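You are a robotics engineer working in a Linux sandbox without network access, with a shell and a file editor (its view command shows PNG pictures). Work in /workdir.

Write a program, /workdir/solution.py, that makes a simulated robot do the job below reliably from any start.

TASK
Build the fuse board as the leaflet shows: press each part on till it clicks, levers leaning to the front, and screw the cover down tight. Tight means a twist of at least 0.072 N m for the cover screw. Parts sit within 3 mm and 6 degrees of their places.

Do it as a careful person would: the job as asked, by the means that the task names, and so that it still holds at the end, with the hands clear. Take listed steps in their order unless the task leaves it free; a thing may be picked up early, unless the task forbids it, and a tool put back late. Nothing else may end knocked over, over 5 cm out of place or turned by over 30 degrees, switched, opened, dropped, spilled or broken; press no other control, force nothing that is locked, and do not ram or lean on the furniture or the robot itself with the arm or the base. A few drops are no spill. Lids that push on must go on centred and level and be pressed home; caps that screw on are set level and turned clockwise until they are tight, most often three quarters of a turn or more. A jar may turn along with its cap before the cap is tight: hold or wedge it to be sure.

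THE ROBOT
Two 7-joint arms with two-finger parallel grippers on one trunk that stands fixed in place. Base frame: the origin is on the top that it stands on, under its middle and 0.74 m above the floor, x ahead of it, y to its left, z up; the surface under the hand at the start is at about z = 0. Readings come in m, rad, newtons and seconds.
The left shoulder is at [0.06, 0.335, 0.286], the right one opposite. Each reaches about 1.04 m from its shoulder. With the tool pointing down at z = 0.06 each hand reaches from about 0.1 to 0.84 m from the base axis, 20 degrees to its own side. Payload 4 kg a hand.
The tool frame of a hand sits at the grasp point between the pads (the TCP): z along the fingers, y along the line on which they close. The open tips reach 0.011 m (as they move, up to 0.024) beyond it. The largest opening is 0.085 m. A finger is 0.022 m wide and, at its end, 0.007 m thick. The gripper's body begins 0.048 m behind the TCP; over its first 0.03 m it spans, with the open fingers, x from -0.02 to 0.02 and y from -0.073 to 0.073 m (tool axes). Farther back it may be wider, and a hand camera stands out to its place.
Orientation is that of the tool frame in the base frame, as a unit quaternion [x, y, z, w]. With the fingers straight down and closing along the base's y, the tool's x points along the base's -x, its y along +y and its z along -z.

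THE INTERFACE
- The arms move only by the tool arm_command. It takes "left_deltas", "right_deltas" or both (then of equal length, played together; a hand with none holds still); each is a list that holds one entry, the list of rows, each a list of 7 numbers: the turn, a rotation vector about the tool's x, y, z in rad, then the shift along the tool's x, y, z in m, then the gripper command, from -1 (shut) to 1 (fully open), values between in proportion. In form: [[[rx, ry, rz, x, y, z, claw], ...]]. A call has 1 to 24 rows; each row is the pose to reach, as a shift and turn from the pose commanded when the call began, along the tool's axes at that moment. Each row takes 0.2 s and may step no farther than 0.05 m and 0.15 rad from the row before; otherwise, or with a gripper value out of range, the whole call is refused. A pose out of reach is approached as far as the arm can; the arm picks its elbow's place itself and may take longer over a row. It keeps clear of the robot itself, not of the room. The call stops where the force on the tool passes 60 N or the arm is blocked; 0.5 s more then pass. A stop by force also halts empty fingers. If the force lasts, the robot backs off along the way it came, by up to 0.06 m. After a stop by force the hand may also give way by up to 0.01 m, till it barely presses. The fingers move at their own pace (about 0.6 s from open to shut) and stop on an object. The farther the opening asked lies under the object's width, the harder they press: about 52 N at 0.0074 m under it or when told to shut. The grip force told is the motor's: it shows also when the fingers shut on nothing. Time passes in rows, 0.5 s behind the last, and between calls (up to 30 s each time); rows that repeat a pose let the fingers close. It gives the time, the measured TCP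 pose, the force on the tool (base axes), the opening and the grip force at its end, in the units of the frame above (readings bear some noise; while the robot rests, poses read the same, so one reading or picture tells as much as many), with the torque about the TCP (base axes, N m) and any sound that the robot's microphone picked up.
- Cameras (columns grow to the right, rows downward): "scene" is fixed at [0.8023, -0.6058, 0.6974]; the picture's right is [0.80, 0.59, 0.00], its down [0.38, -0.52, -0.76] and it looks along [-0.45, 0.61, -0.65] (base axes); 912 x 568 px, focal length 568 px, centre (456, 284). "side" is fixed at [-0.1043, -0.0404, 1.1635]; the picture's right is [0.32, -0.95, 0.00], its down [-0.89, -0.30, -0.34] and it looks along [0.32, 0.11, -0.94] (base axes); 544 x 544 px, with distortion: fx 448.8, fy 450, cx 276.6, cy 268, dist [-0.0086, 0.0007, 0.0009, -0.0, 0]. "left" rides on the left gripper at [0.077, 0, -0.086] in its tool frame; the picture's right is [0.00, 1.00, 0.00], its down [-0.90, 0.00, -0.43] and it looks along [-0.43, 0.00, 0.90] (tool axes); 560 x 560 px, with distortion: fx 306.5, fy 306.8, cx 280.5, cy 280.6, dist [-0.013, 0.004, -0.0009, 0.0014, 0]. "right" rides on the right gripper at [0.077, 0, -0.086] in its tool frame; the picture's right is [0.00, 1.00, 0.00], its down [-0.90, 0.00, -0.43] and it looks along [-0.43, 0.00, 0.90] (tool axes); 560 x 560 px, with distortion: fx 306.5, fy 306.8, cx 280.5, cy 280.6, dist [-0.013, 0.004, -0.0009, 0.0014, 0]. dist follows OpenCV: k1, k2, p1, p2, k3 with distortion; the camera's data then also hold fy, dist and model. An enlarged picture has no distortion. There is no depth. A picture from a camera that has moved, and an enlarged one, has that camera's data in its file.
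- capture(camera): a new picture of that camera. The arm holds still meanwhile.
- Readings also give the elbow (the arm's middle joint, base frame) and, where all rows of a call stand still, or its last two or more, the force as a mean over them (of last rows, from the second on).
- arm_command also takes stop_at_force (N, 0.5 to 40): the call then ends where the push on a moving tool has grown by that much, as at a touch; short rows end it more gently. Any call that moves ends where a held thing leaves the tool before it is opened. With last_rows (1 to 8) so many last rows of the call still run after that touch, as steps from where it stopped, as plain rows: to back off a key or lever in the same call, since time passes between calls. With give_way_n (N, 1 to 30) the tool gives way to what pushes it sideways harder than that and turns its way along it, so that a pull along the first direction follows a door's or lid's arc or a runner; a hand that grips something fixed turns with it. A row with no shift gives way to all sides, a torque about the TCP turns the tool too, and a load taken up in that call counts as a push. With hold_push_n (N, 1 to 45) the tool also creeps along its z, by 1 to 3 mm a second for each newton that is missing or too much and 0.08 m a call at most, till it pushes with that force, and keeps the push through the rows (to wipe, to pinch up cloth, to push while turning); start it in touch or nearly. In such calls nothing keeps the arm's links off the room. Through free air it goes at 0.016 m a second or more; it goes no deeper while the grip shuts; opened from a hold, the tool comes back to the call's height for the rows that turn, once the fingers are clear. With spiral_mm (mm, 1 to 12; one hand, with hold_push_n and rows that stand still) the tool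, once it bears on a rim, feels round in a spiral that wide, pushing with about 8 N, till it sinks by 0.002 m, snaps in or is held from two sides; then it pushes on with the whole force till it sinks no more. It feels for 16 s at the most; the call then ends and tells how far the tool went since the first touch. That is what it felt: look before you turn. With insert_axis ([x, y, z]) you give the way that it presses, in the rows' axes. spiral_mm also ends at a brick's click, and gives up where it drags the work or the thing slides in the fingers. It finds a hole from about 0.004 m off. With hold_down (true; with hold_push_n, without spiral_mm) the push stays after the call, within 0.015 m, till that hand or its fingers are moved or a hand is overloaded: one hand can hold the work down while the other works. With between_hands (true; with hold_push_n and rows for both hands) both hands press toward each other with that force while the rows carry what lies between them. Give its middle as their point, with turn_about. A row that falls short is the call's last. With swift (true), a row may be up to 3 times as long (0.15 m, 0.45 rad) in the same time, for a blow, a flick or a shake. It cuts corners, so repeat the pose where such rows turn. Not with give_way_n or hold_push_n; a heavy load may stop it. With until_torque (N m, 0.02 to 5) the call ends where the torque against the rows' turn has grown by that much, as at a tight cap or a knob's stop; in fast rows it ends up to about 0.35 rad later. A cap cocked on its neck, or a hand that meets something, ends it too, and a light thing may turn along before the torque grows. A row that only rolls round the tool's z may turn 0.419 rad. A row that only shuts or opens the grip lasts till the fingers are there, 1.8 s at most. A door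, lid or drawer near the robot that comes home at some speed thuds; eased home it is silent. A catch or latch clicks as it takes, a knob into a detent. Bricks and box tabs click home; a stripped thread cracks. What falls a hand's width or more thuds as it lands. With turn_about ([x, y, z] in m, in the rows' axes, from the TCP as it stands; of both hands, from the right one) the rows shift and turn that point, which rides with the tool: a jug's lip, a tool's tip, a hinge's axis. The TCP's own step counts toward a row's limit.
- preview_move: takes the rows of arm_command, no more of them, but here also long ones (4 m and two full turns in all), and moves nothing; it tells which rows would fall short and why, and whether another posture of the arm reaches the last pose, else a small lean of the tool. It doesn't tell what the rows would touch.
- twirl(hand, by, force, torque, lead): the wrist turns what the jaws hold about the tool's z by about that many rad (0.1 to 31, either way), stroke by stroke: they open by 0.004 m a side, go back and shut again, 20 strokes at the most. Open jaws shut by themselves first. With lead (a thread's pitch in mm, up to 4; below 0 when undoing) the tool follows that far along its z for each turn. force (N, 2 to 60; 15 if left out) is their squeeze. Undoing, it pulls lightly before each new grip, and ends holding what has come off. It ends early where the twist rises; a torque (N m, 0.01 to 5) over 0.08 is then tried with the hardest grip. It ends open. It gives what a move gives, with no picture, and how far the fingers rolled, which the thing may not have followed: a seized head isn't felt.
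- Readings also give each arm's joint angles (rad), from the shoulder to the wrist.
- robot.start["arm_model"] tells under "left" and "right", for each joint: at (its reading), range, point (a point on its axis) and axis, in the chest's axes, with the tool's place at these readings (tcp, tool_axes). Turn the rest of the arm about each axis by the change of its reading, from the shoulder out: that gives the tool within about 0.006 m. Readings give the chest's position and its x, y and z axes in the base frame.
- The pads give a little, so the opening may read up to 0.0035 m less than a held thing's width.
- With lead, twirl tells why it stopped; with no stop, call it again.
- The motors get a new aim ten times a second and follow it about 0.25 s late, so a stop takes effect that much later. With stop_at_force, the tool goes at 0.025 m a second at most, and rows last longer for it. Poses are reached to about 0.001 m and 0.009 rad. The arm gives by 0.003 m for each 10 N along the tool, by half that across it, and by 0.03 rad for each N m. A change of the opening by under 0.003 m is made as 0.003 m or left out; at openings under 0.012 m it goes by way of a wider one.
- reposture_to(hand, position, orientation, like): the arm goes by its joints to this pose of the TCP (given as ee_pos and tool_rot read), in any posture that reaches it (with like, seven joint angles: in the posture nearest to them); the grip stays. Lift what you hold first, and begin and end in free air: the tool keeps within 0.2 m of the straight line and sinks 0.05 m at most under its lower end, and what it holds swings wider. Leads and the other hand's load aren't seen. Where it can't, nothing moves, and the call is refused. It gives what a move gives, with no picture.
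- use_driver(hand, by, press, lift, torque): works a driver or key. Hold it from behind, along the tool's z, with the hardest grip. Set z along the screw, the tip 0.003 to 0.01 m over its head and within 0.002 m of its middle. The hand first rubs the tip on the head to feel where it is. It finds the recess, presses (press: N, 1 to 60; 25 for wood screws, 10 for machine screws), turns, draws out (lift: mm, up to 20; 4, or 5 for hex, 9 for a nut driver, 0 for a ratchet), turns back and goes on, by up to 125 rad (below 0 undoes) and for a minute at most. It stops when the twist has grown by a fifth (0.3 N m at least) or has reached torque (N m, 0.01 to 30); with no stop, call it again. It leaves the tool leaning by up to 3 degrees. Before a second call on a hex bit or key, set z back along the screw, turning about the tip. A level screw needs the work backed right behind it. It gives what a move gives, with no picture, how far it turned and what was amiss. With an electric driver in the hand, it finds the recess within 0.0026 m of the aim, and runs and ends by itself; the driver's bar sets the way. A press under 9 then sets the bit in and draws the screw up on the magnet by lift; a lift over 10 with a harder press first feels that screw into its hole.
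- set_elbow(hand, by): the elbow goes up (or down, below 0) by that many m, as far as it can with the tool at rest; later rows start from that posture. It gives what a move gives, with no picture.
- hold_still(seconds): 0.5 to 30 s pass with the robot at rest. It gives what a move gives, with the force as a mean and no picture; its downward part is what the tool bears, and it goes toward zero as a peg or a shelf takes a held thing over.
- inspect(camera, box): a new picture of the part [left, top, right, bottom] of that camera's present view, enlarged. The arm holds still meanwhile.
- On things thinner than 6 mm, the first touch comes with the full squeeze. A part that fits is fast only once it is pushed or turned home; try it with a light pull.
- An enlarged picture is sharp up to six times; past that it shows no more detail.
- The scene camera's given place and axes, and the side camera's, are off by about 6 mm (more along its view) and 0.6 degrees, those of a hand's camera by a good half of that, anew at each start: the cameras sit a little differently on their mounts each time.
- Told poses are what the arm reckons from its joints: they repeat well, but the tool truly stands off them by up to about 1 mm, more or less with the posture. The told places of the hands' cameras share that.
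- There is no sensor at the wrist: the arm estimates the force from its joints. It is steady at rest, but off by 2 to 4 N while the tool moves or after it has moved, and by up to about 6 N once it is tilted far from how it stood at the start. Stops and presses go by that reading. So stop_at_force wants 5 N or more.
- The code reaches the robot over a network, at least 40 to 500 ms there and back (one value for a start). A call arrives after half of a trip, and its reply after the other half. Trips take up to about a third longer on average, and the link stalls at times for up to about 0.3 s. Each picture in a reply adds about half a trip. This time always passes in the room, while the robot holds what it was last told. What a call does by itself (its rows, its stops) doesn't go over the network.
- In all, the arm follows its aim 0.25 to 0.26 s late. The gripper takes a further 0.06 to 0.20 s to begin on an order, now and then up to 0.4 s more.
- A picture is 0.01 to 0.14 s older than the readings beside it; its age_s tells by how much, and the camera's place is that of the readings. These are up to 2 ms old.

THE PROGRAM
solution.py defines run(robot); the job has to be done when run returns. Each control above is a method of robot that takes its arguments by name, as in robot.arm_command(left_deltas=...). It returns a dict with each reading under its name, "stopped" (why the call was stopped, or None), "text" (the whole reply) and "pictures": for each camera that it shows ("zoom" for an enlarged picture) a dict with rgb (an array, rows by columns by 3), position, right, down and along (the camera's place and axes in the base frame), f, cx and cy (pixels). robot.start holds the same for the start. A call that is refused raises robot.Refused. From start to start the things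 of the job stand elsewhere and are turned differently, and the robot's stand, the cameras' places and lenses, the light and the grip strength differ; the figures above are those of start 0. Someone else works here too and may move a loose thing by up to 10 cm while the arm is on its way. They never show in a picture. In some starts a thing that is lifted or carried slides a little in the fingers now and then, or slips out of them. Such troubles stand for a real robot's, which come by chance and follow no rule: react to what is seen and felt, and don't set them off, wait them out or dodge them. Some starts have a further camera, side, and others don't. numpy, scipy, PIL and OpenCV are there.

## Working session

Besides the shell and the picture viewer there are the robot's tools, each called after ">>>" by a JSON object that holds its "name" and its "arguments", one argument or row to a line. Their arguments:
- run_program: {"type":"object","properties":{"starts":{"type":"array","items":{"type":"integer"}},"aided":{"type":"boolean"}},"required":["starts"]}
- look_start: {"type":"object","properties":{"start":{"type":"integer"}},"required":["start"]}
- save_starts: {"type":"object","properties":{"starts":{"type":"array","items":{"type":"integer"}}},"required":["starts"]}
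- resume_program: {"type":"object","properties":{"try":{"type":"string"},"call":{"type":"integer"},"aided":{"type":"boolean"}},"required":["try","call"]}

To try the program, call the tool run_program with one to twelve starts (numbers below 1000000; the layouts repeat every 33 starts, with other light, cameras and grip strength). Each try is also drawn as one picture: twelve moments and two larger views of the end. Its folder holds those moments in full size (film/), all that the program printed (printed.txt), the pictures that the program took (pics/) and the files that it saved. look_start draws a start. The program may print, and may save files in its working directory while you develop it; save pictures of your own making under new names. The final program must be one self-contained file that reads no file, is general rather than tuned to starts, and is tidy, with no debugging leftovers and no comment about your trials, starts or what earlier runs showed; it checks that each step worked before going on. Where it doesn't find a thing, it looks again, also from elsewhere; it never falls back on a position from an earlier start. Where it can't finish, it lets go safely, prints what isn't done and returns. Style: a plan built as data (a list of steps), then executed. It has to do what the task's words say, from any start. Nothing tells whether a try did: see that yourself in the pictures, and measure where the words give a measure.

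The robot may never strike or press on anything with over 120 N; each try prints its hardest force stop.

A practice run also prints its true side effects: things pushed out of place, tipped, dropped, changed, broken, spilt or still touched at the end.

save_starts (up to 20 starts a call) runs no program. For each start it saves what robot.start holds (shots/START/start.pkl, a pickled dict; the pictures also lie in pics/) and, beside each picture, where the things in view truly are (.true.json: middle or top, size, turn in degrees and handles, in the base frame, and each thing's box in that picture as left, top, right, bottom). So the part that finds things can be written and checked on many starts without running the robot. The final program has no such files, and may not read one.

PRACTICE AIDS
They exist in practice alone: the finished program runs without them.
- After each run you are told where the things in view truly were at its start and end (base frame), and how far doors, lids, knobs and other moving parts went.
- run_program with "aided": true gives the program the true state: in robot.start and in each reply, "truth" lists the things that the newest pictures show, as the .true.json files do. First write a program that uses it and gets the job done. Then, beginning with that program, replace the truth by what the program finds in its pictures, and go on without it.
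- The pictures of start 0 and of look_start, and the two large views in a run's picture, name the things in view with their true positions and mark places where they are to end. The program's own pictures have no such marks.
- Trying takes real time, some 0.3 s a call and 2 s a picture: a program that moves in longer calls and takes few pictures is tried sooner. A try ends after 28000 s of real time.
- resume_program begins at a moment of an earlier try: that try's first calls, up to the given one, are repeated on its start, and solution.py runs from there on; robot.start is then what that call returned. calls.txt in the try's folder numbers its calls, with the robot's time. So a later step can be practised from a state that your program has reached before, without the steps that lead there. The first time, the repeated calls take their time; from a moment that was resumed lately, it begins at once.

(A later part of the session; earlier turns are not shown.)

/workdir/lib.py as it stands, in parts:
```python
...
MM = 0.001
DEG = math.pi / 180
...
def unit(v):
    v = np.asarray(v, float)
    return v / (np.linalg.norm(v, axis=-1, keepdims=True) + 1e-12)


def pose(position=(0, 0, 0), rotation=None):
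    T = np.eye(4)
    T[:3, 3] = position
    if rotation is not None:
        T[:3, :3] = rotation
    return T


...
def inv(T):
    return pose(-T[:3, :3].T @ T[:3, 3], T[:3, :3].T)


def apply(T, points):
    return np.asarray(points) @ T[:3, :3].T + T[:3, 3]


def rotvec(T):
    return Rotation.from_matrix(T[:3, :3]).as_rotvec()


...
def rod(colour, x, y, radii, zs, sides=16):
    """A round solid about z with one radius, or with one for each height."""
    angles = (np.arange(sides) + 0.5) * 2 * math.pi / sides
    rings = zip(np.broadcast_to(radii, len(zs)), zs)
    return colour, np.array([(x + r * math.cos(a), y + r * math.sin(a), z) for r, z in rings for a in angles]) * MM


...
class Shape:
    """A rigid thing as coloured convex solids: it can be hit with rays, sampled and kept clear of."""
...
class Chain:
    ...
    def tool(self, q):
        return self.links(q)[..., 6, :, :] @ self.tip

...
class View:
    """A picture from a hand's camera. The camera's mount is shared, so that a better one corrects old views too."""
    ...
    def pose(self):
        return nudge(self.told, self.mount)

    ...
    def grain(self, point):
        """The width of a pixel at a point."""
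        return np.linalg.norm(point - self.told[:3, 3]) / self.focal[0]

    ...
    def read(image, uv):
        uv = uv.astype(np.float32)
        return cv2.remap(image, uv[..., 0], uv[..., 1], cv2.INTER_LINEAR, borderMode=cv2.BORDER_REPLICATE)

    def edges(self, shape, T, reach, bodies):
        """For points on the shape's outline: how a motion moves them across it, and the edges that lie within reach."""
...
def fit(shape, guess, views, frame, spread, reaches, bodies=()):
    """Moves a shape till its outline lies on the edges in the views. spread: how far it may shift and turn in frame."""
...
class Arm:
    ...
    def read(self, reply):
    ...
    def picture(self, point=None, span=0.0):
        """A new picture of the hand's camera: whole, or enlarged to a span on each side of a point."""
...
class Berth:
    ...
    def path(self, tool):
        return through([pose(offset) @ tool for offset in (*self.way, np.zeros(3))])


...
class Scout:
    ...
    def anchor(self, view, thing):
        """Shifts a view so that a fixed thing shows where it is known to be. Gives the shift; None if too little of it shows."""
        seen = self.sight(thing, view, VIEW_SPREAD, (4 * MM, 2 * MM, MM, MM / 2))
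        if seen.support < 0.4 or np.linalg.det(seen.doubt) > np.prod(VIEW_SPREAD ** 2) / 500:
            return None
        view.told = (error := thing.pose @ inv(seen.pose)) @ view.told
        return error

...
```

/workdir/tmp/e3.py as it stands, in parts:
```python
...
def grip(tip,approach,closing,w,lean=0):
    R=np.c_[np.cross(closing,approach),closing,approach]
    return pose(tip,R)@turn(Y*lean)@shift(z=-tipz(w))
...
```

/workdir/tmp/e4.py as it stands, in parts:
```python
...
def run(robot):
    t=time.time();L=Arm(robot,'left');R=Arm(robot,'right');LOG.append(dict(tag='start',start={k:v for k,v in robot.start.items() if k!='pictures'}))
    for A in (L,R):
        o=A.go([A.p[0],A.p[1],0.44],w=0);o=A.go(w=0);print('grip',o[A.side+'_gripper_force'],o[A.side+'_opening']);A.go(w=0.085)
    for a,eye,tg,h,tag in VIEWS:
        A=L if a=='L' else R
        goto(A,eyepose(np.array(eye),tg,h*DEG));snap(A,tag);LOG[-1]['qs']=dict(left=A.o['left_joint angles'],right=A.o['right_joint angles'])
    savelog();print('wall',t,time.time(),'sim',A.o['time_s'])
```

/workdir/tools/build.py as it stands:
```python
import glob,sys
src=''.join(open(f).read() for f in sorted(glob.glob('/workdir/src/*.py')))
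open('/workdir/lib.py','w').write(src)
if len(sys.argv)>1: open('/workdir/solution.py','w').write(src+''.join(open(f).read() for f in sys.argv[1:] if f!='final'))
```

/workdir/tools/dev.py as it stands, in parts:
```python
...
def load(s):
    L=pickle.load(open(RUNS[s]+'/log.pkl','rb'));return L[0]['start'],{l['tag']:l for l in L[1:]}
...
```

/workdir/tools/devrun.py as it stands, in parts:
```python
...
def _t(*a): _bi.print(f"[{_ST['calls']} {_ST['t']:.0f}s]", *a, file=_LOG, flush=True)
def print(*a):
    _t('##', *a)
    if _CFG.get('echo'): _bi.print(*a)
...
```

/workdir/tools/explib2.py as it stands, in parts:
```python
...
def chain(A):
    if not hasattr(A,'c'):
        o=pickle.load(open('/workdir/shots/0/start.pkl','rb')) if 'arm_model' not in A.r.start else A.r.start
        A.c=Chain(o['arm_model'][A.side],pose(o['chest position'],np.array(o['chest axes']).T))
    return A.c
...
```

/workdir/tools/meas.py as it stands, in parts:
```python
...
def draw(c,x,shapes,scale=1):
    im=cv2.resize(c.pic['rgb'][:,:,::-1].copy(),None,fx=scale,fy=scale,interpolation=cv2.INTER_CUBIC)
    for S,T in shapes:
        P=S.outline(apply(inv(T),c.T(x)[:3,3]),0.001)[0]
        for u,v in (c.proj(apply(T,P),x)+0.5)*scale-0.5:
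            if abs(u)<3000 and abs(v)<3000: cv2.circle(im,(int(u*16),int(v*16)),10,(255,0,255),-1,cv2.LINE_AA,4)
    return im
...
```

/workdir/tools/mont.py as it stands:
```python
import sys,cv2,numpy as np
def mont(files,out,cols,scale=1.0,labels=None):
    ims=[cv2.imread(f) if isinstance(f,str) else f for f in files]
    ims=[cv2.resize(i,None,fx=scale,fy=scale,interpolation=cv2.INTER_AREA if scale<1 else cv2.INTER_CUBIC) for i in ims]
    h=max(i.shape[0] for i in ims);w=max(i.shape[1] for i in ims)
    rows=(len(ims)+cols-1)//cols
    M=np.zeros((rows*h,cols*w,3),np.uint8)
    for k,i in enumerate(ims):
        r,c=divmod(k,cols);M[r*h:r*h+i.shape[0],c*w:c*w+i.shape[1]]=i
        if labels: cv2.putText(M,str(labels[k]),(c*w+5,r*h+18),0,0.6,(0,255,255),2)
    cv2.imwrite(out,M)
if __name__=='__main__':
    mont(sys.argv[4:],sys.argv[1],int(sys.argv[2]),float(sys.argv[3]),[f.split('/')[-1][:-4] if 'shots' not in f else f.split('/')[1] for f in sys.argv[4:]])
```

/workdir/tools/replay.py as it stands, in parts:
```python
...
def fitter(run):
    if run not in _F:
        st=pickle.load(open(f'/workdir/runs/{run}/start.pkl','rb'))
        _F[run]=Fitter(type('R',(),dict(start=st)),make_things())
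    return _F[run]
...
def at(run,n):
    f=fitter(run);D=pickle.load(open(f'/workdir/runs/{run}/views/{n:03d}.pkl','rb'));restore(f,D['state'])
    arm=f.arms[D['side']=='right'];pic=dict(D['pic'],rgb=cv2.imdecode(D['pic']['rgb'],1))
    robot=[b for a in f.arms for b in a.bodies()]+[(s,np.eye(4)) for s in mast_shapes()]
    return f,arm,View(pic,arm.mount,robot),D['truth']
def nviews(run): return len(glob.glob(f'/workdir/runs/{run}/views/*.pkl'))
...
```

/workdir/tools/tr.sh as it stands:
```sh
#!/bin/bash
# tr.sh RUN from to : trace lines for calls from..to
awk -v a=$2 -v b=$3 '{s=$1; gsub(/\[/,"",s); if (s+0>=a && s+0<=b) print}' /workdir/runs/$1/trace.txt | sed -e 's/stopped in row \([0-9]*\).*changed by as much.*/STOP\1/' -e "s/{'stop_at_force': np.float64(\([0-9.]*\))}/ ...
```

View /workdir/tmp/o.png

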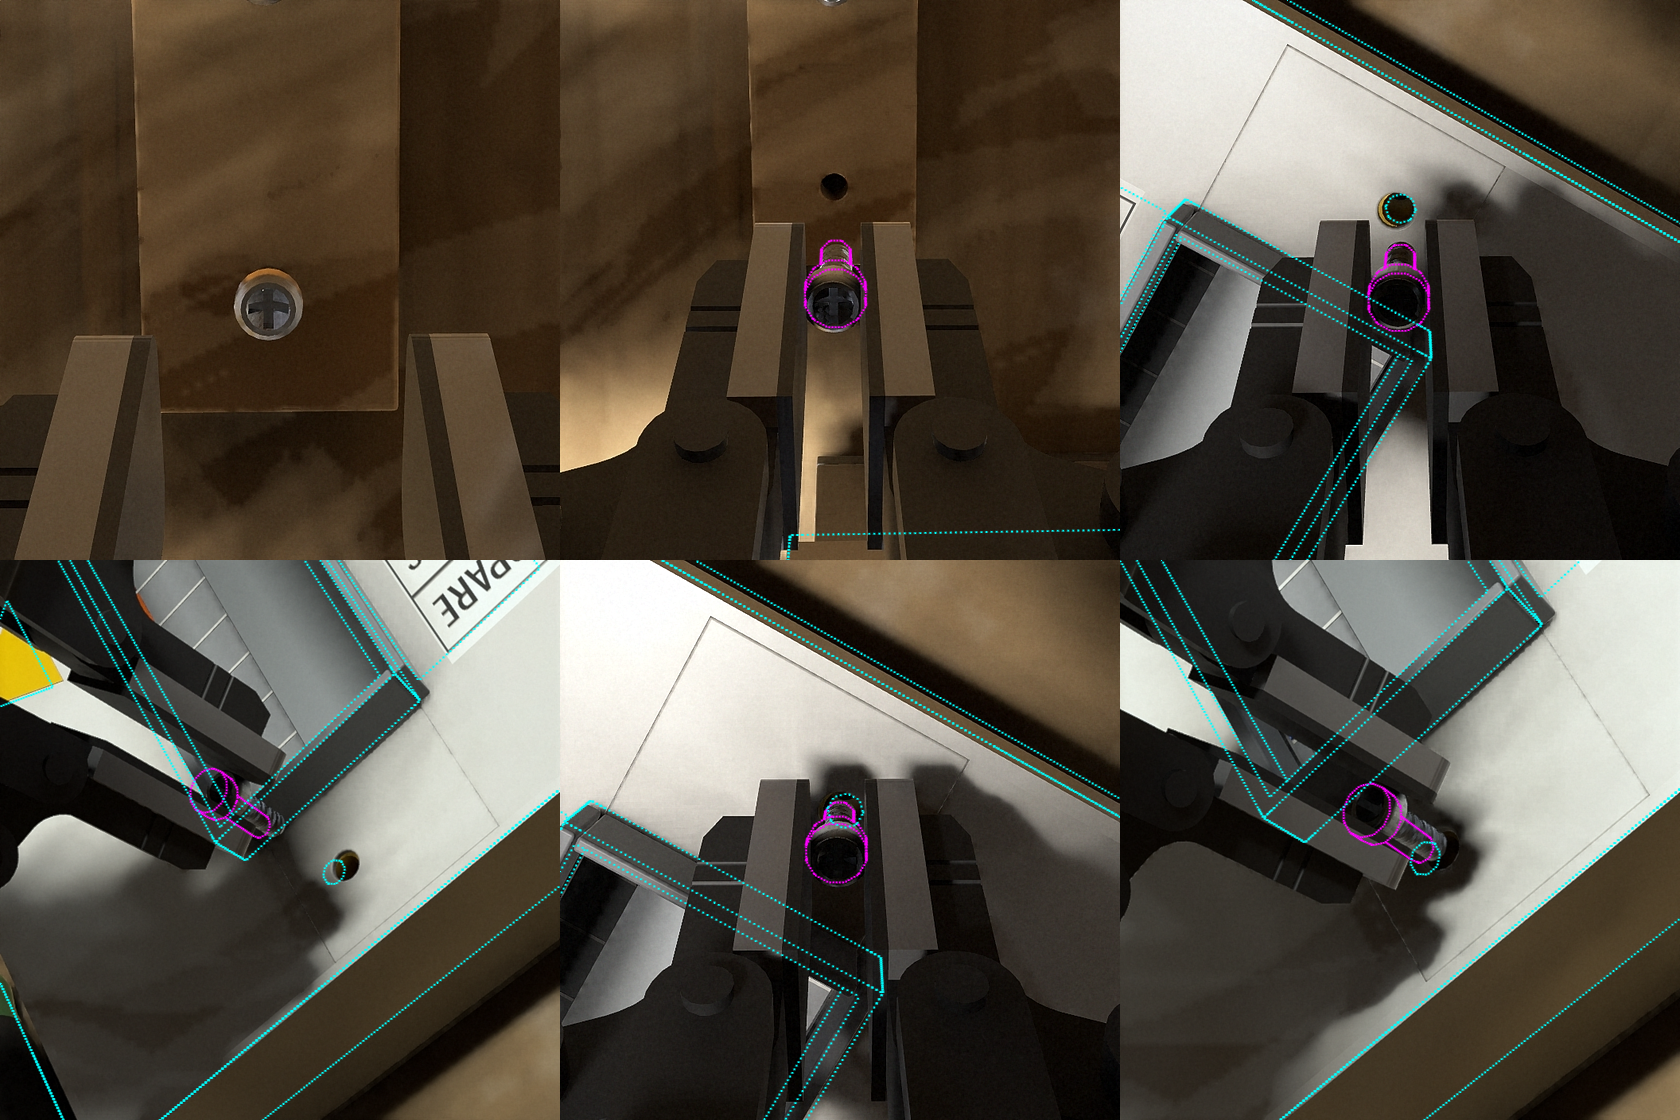

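```bash
cd /workdir; cat > tmp/b2.py <<'E'
import sys; sys.path.insert(0,'/workdir/tools')
from replay import *
ims=[]
run=sys.argv[1]
for n in sys.argv[2:]:
    f,arm,v,T=at(run,int(n))
    t=f.things['left screw']
    v.picture['rgb']=(255*(v.picture['rgb']/255.)**0.55).astype(np.uint8)
    sc=0.045e-3/v.grain(t.middle); sc=1/sc
    ims.append(draw(v,[],sc,(t.middle,280)))
ims+=[ims[0]*0]*(-len(ims)%3)
cv2.imwrite('tmp/o.png',np.vstack([np.hstack(ims[i:i+3]) for i in range(0,len(ims),3)]))
E
python tmp/b2.py 031_start0 17 18 20 21 23 25; cat tools/showlog.py; python - <<'E'
import pickle
L=pickle.load(open('/workdir/runs/005_start0/log.pkl','rb'))
print([l.get('tag') for l in L])
E
```

```text
import sys,pickle;sys.path.insert(0,'/workdir/tools')
from mont import mont
L=[l for f in sys.argv[1].split(',') for l in pickle.load(open(f,'rb')) if 'pic' in l];tags=sys.argv[4:]
import cv2
ims=[]
for l in L:
    if not tags or l['tag'] in tags:
        im=l['pic']['rgb'][:,:,::-1].copy();cv2.putText(im,l['tag'],(5,20),0,0.7,(0,255,255),2);ims.append(im)
mont(ims,'/workdir/tmp/a.png',int(sys.argv[2]),float(sys.argv[3]))Traceback (most recent call last):
  File "/workdir/tmp/b2.py", line 10, in <module>
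    ims.append(draw(v,[],sc,(t.middle,280)))
               ~~~~^^^^^^^^^^^^^^^^^^^^^^^^
  File "/workdir/tools/dev.py", line 31, in draw
    u=np.clip(u,0,560*scale);w=np.clip(w,0,560*scale);im=im[w:w+2*h,u:u+2*h].copy()
                                                         ~~^^^^^^^^^^^^^^^^^
TypeError: slice indices must be integers or None or have an __index__ method
Traceback (most recent call last):
  File "<stdin>", line 2, in <module>
FileNotFoundError: [Errno 2] No such file or directory: '/workdir/runs/005_start0/log.pkl'
```

View /workdir/tmp/o.png

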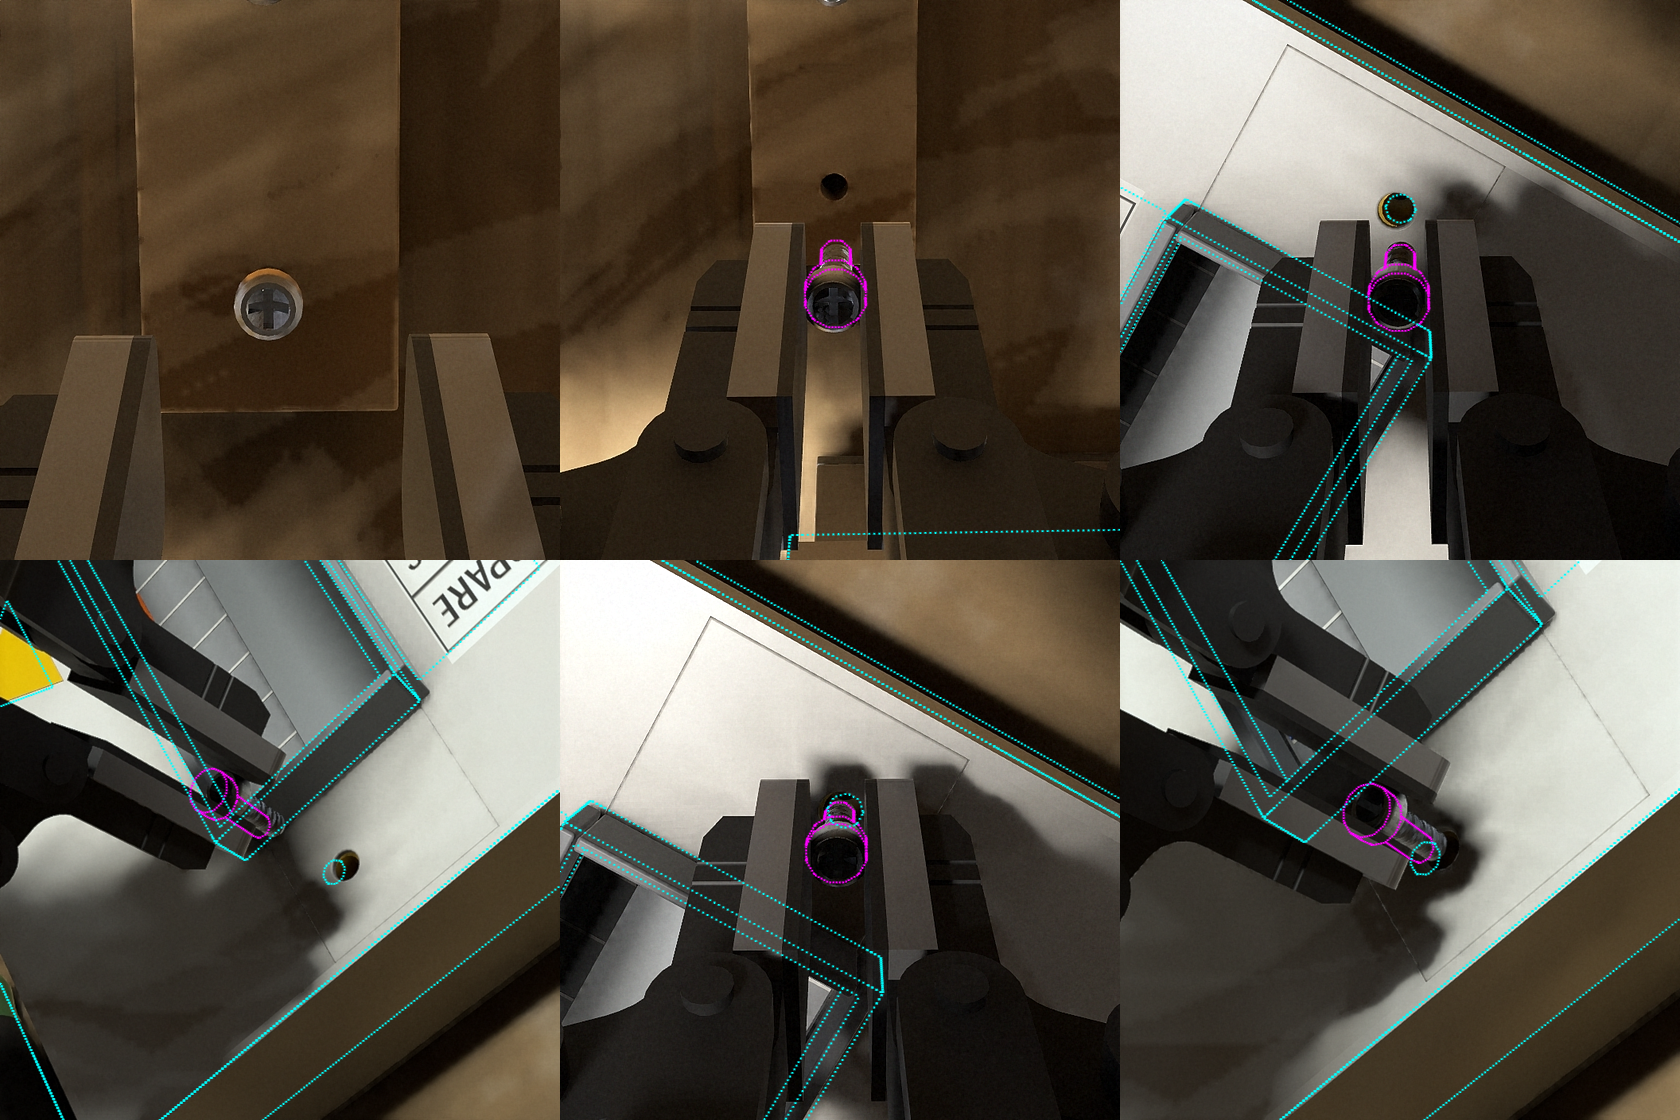

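```bash
cd /workdir; sed -i 's/u=np.clip(u,0,560\*scale);w=np.clip(w,0,560\*scale)/u=int(np.clip(u,0,560*scale));w=int(np.clip(w,0,560*scale))/' tools/dev.py; python tmp/b2.py 031_start0 17 18 20 21 23 25; ls runs | tr '\n' ' ' | cut -c1-1500; ls runs/005_start0; df -h /workdir | tail -1; du -sh runs
```

```text
003_start0 004_start0 005_start0 006_start0 007_start0 008_start0 009_start0 010_start0 011_start0 012_start0 013_start0 014_start0 015_start0 016_start0 017_start0 017_start1 017_start16 018_start10 018_start13 018_start14 018_start17 018_start19 018_start2 018_start22 018_start27 018_start30 018_start31 018_start4 018_start6 019_start14 019_start19 019_start30 020_start0 021_start0 022_start0 022_start1 022_start10 022_start13 022_start14 022_start2 022_start4 022_start6 023_start0 024_start0 024_start1 024_start10 024_start13 024_start14 024_start2 024_start4 024_start6 025_start0 026_start0 027_start0 028_start0 029_start0 030_start0 031_start0 
calls.txt
film.png
printed.txt
solution.py
/dev/vda        252G  2.6G   79G   4% /
772M	runs
```

View /workdir/tmp/o.png

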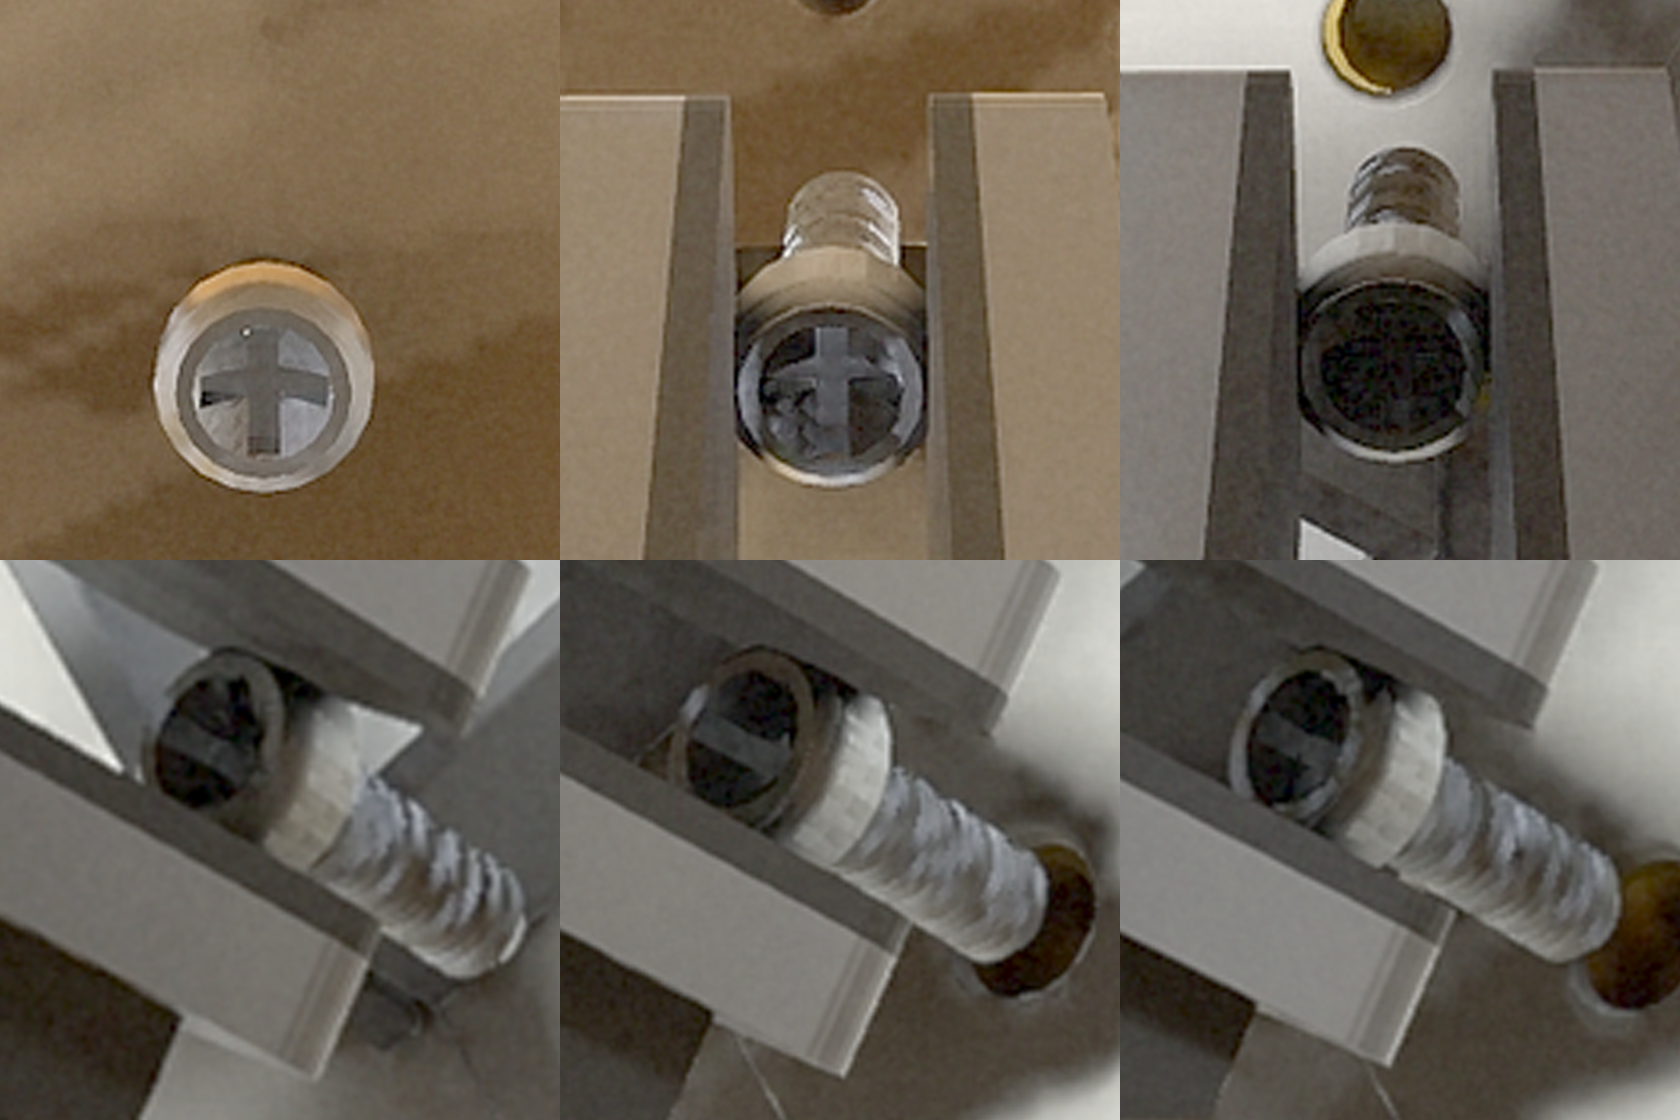

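```bash
cd /workdir; cat > tmp/b3.py <<'E'
import sys; sys.path.insert(0,'/workdir/tools')
from replay import *
run='031_start0'
def shp(p):
    r1,h1,r2,h2,r3,h3,r4=p
    return Shape([rod("a",0,0,r1,(0,h1+.5),16),rod("b",0,0,r2,(h1,h2),16),rod("c",0,0,(r2,r3),(h2,h3),16),rod("d",0,0,r4,(h3-1,h3+.05),16)])
D=[]
f,arm,v,T=at(run,18); G=inv(arm.grip.pose); print({k:(t['size'],t['centre']) for k,t in T.items() if 'screw' in k})
for n in (18,19,20,21,22,23,25):
    f,arm,v,T=at(run,n); w=[a for a in f.arms if a.load][0]
    v.mount=v.mount.copy()
    P=w.pose@G
    if w is not arm: print(n,f.scout.anchor(v,f.things['cover'])[:3,3]*1000, np.degrees(np.arccos(unit(v.pose[:3,3]-P[:3,3])[2])))
    D.append((v,P))
def score(p,out=False):
    S=shp(p);tot=[]
    for v,P in D:
        fr=pose(apply(P,S.middle),v.pose[:3,:3])
        r=fit(S,P,[v],fr,np.array([1,1,.01,.003,.003,.003])*np.array([MM]*3+[1]*3),(1.5*MM,.7*MM,.3*MM))
        e=v.edges(S,r.pose,.3*MM,())
        tot.append(np.average((e[3]*np.exp(-.5*(e[2]/.8)**2)).max(1),weights=e[4]))
        if out: ims.append(draw(v,[(S,r.pose)],v.grain(P[:3,3])/0.06e-3,(apply(r.pose,S.middle),210))); print(((r.pose-P)[:3,3]*1000),tot[-1])
    return np.mean(tot)
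p=np.array([2.45,14.7,4.4,17.7,3.5,20,2.8]);best=score(p)
for st in (.6,.3,.3,.15,.15,.07):
    for i in range(7):
        for k in (-1,1):
            q=p.copy();q[i]+=k*st*(1 if i%2 else .4);s=score(q)
            if s>best: p,best=q,s
    print(p,best)
ims=[];score(p,True)
ims+=[ims[0]*0]*(-len(ims)%4)
cv2.imwrite('tmp/o.png',np.vstack([np.hstack(ims[i:i+4]) for i in range(0,len(ims),4)]))
E
python tmp/b3.py
```

```text
{'green screwdriver': ([0.204, 0.034, 0.031], [0.478, 0.198, 0.015]), 'cover screw': ([0.009, 0.009, 0.02], [0.225, 0.398, 0.075])}
21 [ 0.13  0.57 -5.15] 38.14104880296427
23 [-0.41  1.71 -1.8 ] 34.53262825835248
25 [-0.78  1.89 -1.92] 34.944381451010045
[ 2.45 14.7   4.4  17.7   3.5  20.    3.04] 0.514363498599826
[ 2.45 14.7   4.4  17.7   3.5  20.    3.04] 0.514363498599826
[ 2.45 14.7   4.4  17.7   3.5  20.    3.04] 0.514363498599826
[ 2.45 14.7   4.4  17.7   3.5  20.    2.98] 0.5147351243090215
[ 2.45 14.7   4.4  17.7   3.5  20.    2.98] 0.5147351243090215
[ 2.45 14.7   4.4  17.7   3.5  20.    2.98] 0.5147351243090215
[-0.12 -0.26  0.05] 0.5570406224453913
[-0.18  0.02 -0.02] 0.5364639759732223
[-0.42 -0.31  0.01] 0.6073905987400559
[-0.18 -0.26  0.  ] 0.41018905944437123
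[-0.05  0.01 -0.  ] 0.565971953281742
[-0.15 -0.19 -0.  ] 0.4885681777911264
[-0.18 -0.04 -0.07] 0.4375214824872405
```

View /workdir/tmp/o.png

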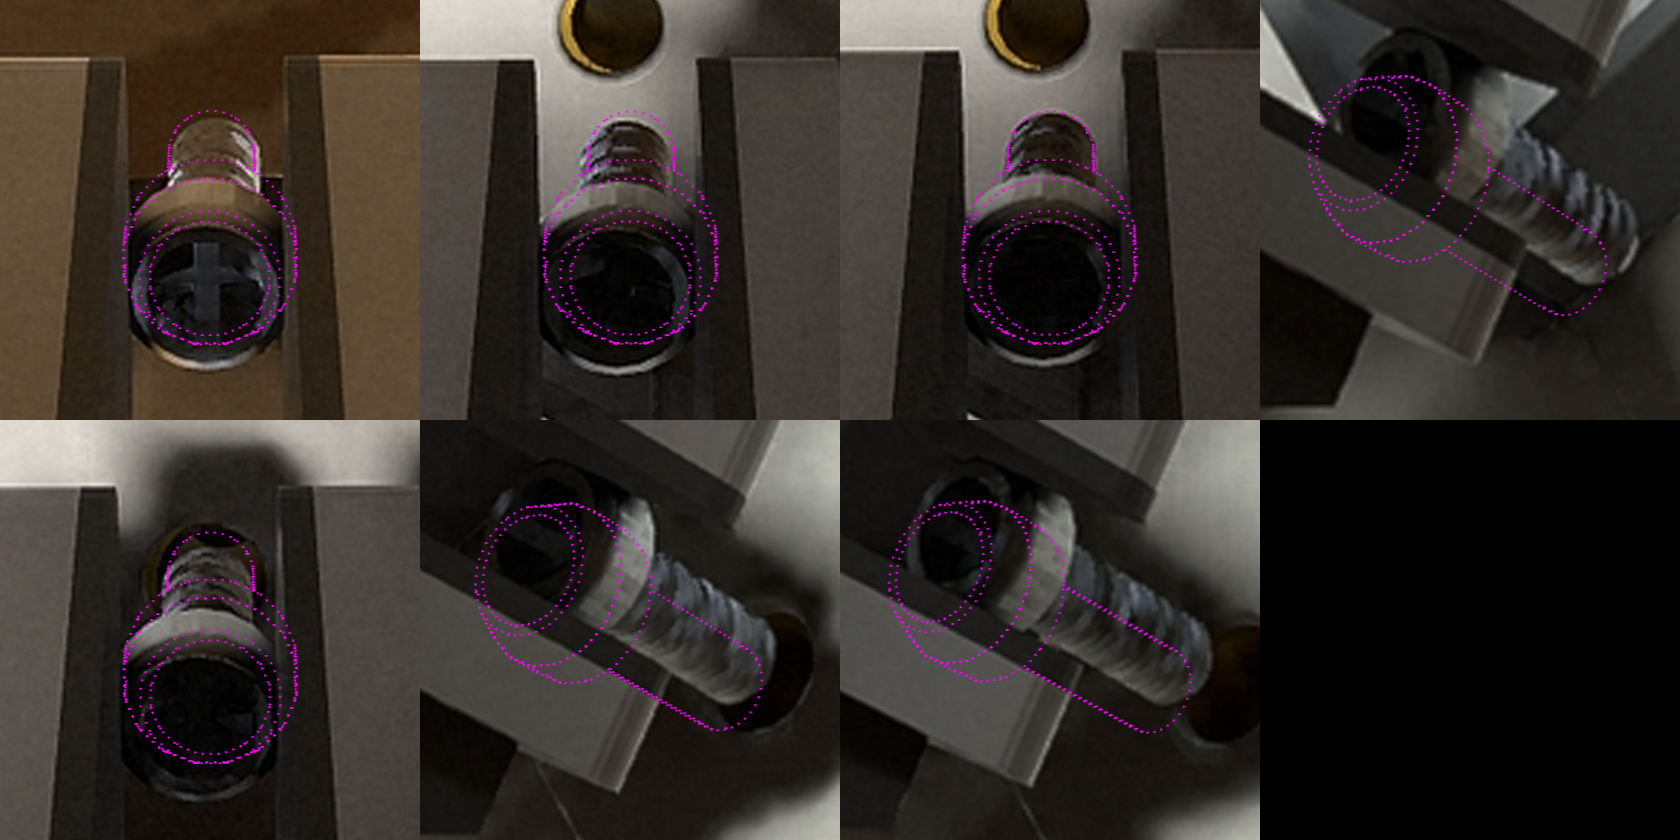

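```bash
cd /workdir; cat > tmp/b4.py <<'E'
import sys; sys.path.insert(0,'/workdir/tools')
from replay import *
run='031_start0'
for n in (16,17,18,20,21,22,23):
    f,arm,v,T=at(run,n)
    D=inv(arm.pose@arm.camera)@v.told
    print(n,arm.side,D[:3,3]*1000,rotvec(D)/DEG,v.focal,v.centre,v.size,arm.mount*1000,v.picture.get('age_s'))
f,arm,v,T=at(run,18); print(arm.grip.pose, arm.pose, arm.load.pose)
f,arm,v,T=at(run,17); print(f.things['left screw'].pose[:3,3]*1000,[ (k,t['centre']) for k,t in T.items()])
E
python tmp/b4.py; W=200 tools/tr.sh 031_start0 96 122
```

```text
16 right [1.42 0.75 0.39] [-0.07 -0.08  0.07] [306.5 306.8] [280.  280.1] [560 560] [ 1.02  2.01  6.49 -7.88 -0.41  4.63] 0.034
17 right [1.32 0.7  0.68] [-0.1  -0.08  0.06] [1393.3 1393.3] [291.2 215.8] [560 560] [ 1.02  2.01  6.49 -7.88 -0.41  4.63] 0.041
18 right [0.96 0.49 1.17] [-0.17 -0.04 -0.02] [880.5 880.5] [278.6 148. ] [560 560] [ 1.02  2.01  6.49 -7.88 -0.41  4.63] 0.02
20 right [0.7  0.11 0.01] [-0.06 -0.14  0.05] [872.5 872.5] [283.  146.3] [560 560] [ 1.02  2.01  6.49 -7.88 -0.41  4.63] 0.041
21 left [ 0.26  0.81 -0.25] [-0.07  0.    0.1 ] [1132. 1132.] [339.7 672.3] [560 560] [ 1.15  1.16  1.25 -0.63  1.32 -1.18] 0.029
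22 right [ 0.78  1.   -0.08] [ 0.   -0.07  0.04] [867.1 867.1] [282.8 145.6] [560 560] [ 1.02  2.01  6.49 -7.88 -0.41  4.63] 0.022
23 left [ 0.21  0.73 -0.22] [-0.07  0.01  0.1 ] [1540.7 1540.7] [312.9 788.2] [560 560] [ 1.15  1.16  1.25 -0.63  1.32 -1.18] 0.04
[[ 0.97  0.    0.26 -0.  ]
 [ 0.   -1.    0.    0.  ]
 [ 0.26  0.   -0.97  0.04]
 [ 0.    0.    0.    1.  ]] [[ 0.    1.    0.01  0.23]
 [ 0.97 -0.    0.26  0.4 ]
 [ 0.26  0.01 -0.97  0.11]
 [ 0.    0.    0.    1.  ]] [[ 0.   -1.   -0.01  0.23]
 [ 1.    0.    0.    0.4 ]
 [-0.   -0.01  1.    0.07]
 [ 0.    0.    0.    1.  ]]
[226.04 399.44   6.  ] [('fuse board cover', [0.316, 0.185, 0.065]), ('blank module', [0.442, -0.008, 0.036]), ('green breaker', [0.142, -0.018, 0.041]), ('yellow breaker', [0.206, -0.271, 0.041]), ('grey breaker', [0.24, -0.212, 0.041]), ('blue breaker', [0.255, -0.07, 0.041]), ('purple breaker', [0.279, -0.138, 0.041]), ('earth leakage trip', [0.479, -0.109, 0.018]), ('surge module', [0.431, -0.243, 0.037]), ('main isolator', [0.451, -0.336, 0.018]), ('busbar', [0.157, 0.599, 0.01]), ('green terminal bar', [0.267, -0.368, 0.008]), ('blue terminal bar', [0.016, -0.146, 0.008]), ('leaflet', [0.635, 0.287, 0.133]), ('green screwdriver', [0.478, 0.198, 0.015]), ('cover screw', [0.225, 0.398, 0.016])]
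[96 233s] l mv 12 [561.5 394.8 458.9] F [-0.7 0.5 -0.8] op 63.1 g 0.1 q [0.2 0.1 0.4 1.4 -0.2 1.2 0.4]
[97 234s] l mv 4 [621.5 447.8 536.2] F [-1. 0. -0.8] op 63.1 g 0.0
[98 238s] r mv 10 [227.8 396.5 106.7] F [0.7 0.4 -1.3] op 22.0 g 0.1 q [1.3 1.1 -0.1 0.8 0. 1. 0.2]
[98 238s] approach 0.9s ('right', 9, 0.09, 15)
[99 238s] look right 16
[100 238s] look right 17
[101 240s] r mv 1 [224.9 395.5 106.4] F [1. -0.1 -1.7] op 22.0 g 0.1
[102 244s] r mv 16 saf9 [225.7 395.2 45.6] F [1.6 0. 0.5] op 22.0 g 0.0
[103 247s] r mv 2 [225.1 394.9 46.6] F [0.1 -1.8 1.4] op 8.8 g 51.8
[104 249s] r mv 5 [225.5 395.3 106.6] F [-0.2 2. -1.8] op 8.4 g 52.0
[105 249s] look right 18
[105 249s] in hand 0.2s left screw support 0.89 [0.3 0.3 0.7] [0.5 0.1 0.2]
[106 252s] r mv 6 [317.9 305.4 145.8] F [0.9 1.1 -0.7] op 8.4 g 51.4
[107 252s] look right 19
[107 252s] in hand 0.2s left screw support 0.88 [-0.2 0.7 1.2] [0.4 0.4 0.2]
[108 257s] l mv 11 [529. 517.5 366.9] F [1.6 0.8 0.8] op 85.1 g 0.0 q [0. 0.3 0.8 1.4 -0.5 1.4 -0.8]
[109 260s] l mv 11 [407.6 512.8 254.8] F [-0.9 1.1 0.2] op 85.1 g 0.1 q [-0.1 0.5 1. 1.7 -0.7 1.5 -1.6]
[110 263s] l mv 11 [314.5 452. 211.5] F [0.6 0.9 0.3] op 85.1 g 0.0 q [-0.2 0.6 1.2 2. -0.7 1.7 -2.3]
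[110 263s] helper ('left', array([-0.6, 0.2, -0.8]))
[111 263s] look right 20
[111 263s] in hand 0.2s left screw support 0.88 [-1.1 0.7 2. ] [0.8 2.4 0.5]
[112 263s] look left 21
[112 263s] gauge 0.71 [-0.4 1.2 40.4] [2.2 -2.1 0.3] anch [-1. 0.2 0.2] [0.3 -0. -1.8]
[113 265s] r mv 1 [317.7 303.5 145.3] F [-0.2 -0.4 -2.7] op 8.4 g 51.2
[114 266s] r mv 1 [318.2 304.1 145.1] F [-0.6 1.3 -0.6] op 8.4 g 51.5
[115 267s] r mv 1 [318. 303.7 145. ] F [-1.1 0.6 -0.2] op 8.4 g 52.4
[116 270s] r mv 8 saf9 [317.7 303.8 116.8] F [0.9 -0.1 -2.6] op 8.4 g 52.3
[117 270s] look right 22
[117 270s] in hand 0.2s left screw support 0.86 [-3. 1.1 0.5] [1. -8.8 0.9]
[118 270s] look left 23
[118 270s] gauge 0.76 [-1. -1.1 9.9] [1.9 -2.4 0.3] anch [-0.9 0.2 0.2] [-0.7 -0.3 0.5]
[119 273s] r mv 1 [320.5 300.3 117.6] F [-0.7 -0.2 -1.5] op 8.4 g 52.0
[120 274s] r mv 1 [320.1 301.1 118.9] F [-0.6 -0.1 -2.3] op 8.4 g 51.2
[121 274s] look right 24
[121 274s] in hand 0.2s left screw support 0.86 [-6.6 0.8 1.2] [1.1 -5.2 1.4]
[122 274s] look left 25
[122 274s] gauge 0.76 [-0.1 -1.8 15.1] [0.8 -3.6 0.5] anch [0.4 -1. 0.6] [-0.6 -0.4 0.2]
```

```bash
cd /workdir; cat > tmp/b4.py <<'E'
import sys; sys.path.insert(0,'/workdir/tools')
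from replay import *
run='027_start0'
R={'left':[],'right':[]}
for n in range(nviews(run)):
    f,arm,v,T=at(run,n)
    D=inv(arm.pose)@v.told
    R[arm.side].append([*D[:3,3]*1000,*rotvec(inv(arm.camera)@D)/DEG])
for s,a in zip(R,f.arms):
    r=np.array(R[s]);print(s,len(r),a.camera[:3,3]*1000,np.median(r,0),r.std(0),np.abs(r-np.median(r,0)).max(0))
print(np.array(R['right'])[:30])
print({k:x for k,x in v.picture.items() if k!='rgb'})
st=pickle.load(open(f'/workdir/runs/{run}/start.pkl','rb'));print(repr(st['right_ee_pos']),repr(st['right_tool_rot']),repr(st['right_joint angles']))
E
python tmp/b4.py
```

```text
left 61 [ 76.73   0.66 -85.55] [ 76.26   0.07 -85.69  -0.01   0.03  -0.02] [0.83 0.64 0.53 0.06 0.06 0.06] [1.96 1.18 1.37 0.16 0.13 0.12]
right 84 [ 76.33  -1.3  -86.95] [ 75.64   0.32 -86.92  -0.08  -0.08   0.  ] [0.91 0.58 0.52 0.07 0.07 0.05] [3.58 1.59 1.48 0.21 0.2  0.14]
[[ 76.99  -0.49 -87.52   0.03  -0.15  -0.02]
 [ 77.19  -1.27 -87.47  -0.14  -0.14   0.03]
 [ 75.45  -0.13 -86.84  -0.06  -0.17  -0.  ]
 [ 78.42  -0.64 -86.79  -0.12   0.     0.04]
 [ 78.56  -0.07 -86.52  -0.17  -0.03   0.13]
 [ 75.38   0.4  -86.81  -0.1   -0.06  -0.02]
 [ 75.38   0.4  -86.91  -0.1   -0.06  -0.01]
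 [ 75.07   0.18 -87.06   0.01  -0.06  -0.01]
 [ 75.48   0.5  -86.62  -0.15  -0.05   0.02]
 [ 75.95   0.61 -86.67  -0.15  -0.08  -0.06]
 [ 75.65   0.26 -86.63  -0.06  -0.08  -0.  ]
 [ 75.55  -0.05 -87.01  -0.04  -0.06  -0.  ]
 [ 75.46  -0.05 -86.61  -0.07  -0.06  -0.  ]
 [ 75.77   0.31 -86.98  -0.14  -0.1   -0.03]
 [ 75.2   -0.35 -86.7   -0.13  -0.12  -0.06]
 [ 75.72   0.11 -86.39  -0.1   -0.06   0.01]
 [ 77.12   0.24 -87.76  -0.06  -0.11  -0.01]
 [ 77.44   0.01 -87.85  -0.29  -0.15  -0.06]
 [ 76.64   1.23 -86.33  -0.2   -0.15  -0.01]
 [ 77.29  -0.3  -87.77  -0.07   0.05   0.02]
 [ 77.15  -0.34 -87.67  -0.12  -0.19   0.02]
 [ 78.31  -0.32 -85.6   -0.07   0.07  -0.04]
 [ 79.22  -0.35 -85.44  -0.19  -0.06   0.  ]
 [ 78.08  -0.27 -86.91  -0.08  -0.03   0.09]
 [ 78.07  -0.2  -86.47  -0.07  -0.02   0.06]
 [ 75.67   0.45 -86.96  -0.17  -0.07  -0.02]
 [ 75.87   0.45 -87.05  -0.17  -0.07  -0.03]
 [ 75.29   0.29 -86.88  -0.07  -0.07  -0.05]
 [ 75.45   0.19 -87.21  -0.03  -0.12   0.01]
 [ 75.56   0.34 -86.41  -0.17  -0.08   0.06]]
{'position': array([0.23, 0.45, 0.21]), 'right': array([ 1.  , -0.01, -0.  ]), 'down': array([-0.01, -0.98,  0.18]), 'along': array([-0.  , -0.18, -0.98]), 'f': 880.5, 'cx': 279.1, 'cy': 148.5, 'age_s': 0.028}
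[0.4074, -0.2133, 0.3695] [0.0, 1.0, 0.0, 0.001] [-0.607, 0.346, -1.297, 1.496, 0.333, 1.548, 2.461]
```

```bash
cd /workdir; cat > tmp/x7.py <<'E'

def experiment(f, robot):
    np.set_printoptions(precision=2)
    arm=f.arms[1]; rng=np.random.default_rng(1); out=[]
    cmd=arm.pose.copy()
    def cam():
        p=robot.inspect(camera='right',box=[200,200,360,360])['pictures']['zoom']; return View(p,np.zeros(6)).told
    for size in (0,0.1,0.03,0.03,0.01,0.003,0.003,0.001,0.001,0.0005,0.0005,0.03,0.001):
        d=unit(rng.normal(size=3))*size; d[2]=abs(d[2]); n=max(1,math.ceil(size/0.02))
        arm.read(robot.arm_command(right_deltas=[[[0,0,0,*(d*(i+1)/n),1.0] for i in range(n)]])); cmd=cmd@pose(d)
        row=[(arm.pose,arm.chain.tool(arm.q),cam())]
        for t in (0.5,2):
            arm.read(robot.hold_still(seconds=t)); row.append((arm.pose,arm.chain.tool(arm.q),cam()))
        out.append((size,cmd,row))
        _t(size,*[f"| ee{(a-cmd)[:3,3]*1000} fk{(b-cmd)[:3,3]*1000} cam{(c@inv(arm.camera)-cmd)[:3,3]*1000}" for a,b,c in row])
    _pk.dump(out,open('out.pkl','wb'))
E
echo "dict(exp=1)" > tmp/cfg.txt; python tools/build.py tools/devrun.py tmp/x7.py
```

```text
(no output)
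```

>>> {"name": "run_program", "arguments": {
  "starts": [0],
  "aided": true
}}

```text
start 0: the program ran to its end; ended at 83 s after 78 calls; force stops 0; side effects: none; picture: runs/032_start0/film.png
truly, at the start (base frame, m): fuse board cover middle [0.384, 0.505, 0.025], turned 88.0 degrees; blank module middle [0.442, -0.008, 0.036], turned -65.0 degrees; green breaker middle [0.142, -0.018, 0.041], turned -115.0 degrees; yellow breaker middle [0.206, -0.271, 0.041], turned -95.0 degrees; grey breaker middle [0.24, -0.212, 0.041], turned -66.0 degrees; blue breaker middle [0.255, -0.07, 0.041], turned -110.0 degrees; purple breaker middle [0.279, -0.138, 0.041], turned -84.0 degrees; earth leakage trip middle [0.479, -0.109, 0.018], turned -103.0 degrees; surge module middle [0.431, -0.243, 0.037], turned -104.0 degrees; main isolator middle [0.451, -0.336, 0.018], turned -152.0 degrees; busbar middle [0.157, 0.599, 0.01], turned -113.0 degrees; green terminal bar middle [0.267, -0.368, 0.008], turned -2.0 degrees; blue terminal bar middle [0.016, -0.146, 0.008], turned -44.0 degrees; cover screw middle [0.225, 0.442, 0.016], turned -90.0 degrees; cover screw middle [0.225, 0.398, 0.016], turned -90.0 degrees; green screwdriver middle [0.478, 0.198, 0.015], turned -91.0 degrees
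truly, at the end (base frame, m): fuse board cover middle [0.384, 0.505, 0.025], turned 88.0 degrees; blank module middle [0.442, -0.008, 0.036], turned -65.0 degrees; green breaker middle [0.142, -0.018, 0.041], turned -115.0 degrees; yellow breaker middle [0.206, -0.271, 0.041], turned -95.0 degrees; grey breaker middle [0.24, -0.212, 0.041], turned -66.0 degrees; blue breaker middle [0.255, -0.07, 0.041], turned -110.0 degrees; purple breaker middle [0.279, -0.138, 0.041], turned -84.0 degrees; earth leakage trip middle [0.479, -0.109, 0.018], turned -103.0 degrees; surge module middle [0.431, -0.243, 0.037], turned -104.0 degrees; main isolator middle [0.451, -0.336, 0.018], turned -152.0 degrees; busbar middle [0.157, 0.599, 0.01], turned -113.0 degrees; green terminal bar middle [0.267, -0.368, 0.008], turned -2.0 degrees; blue terminal bar middle [0.016, -0.146, 0.008], turned -44.0 degrees; cover screw middle [0.225, 0.442, 0.016], turned -90.0 degrees; cover screw middle [0.225, 0.398, 0.016], turned -90.0 degrees; green screwdriver middle [0.478, 0.198, 0.015], turned -91.0 degrees
```

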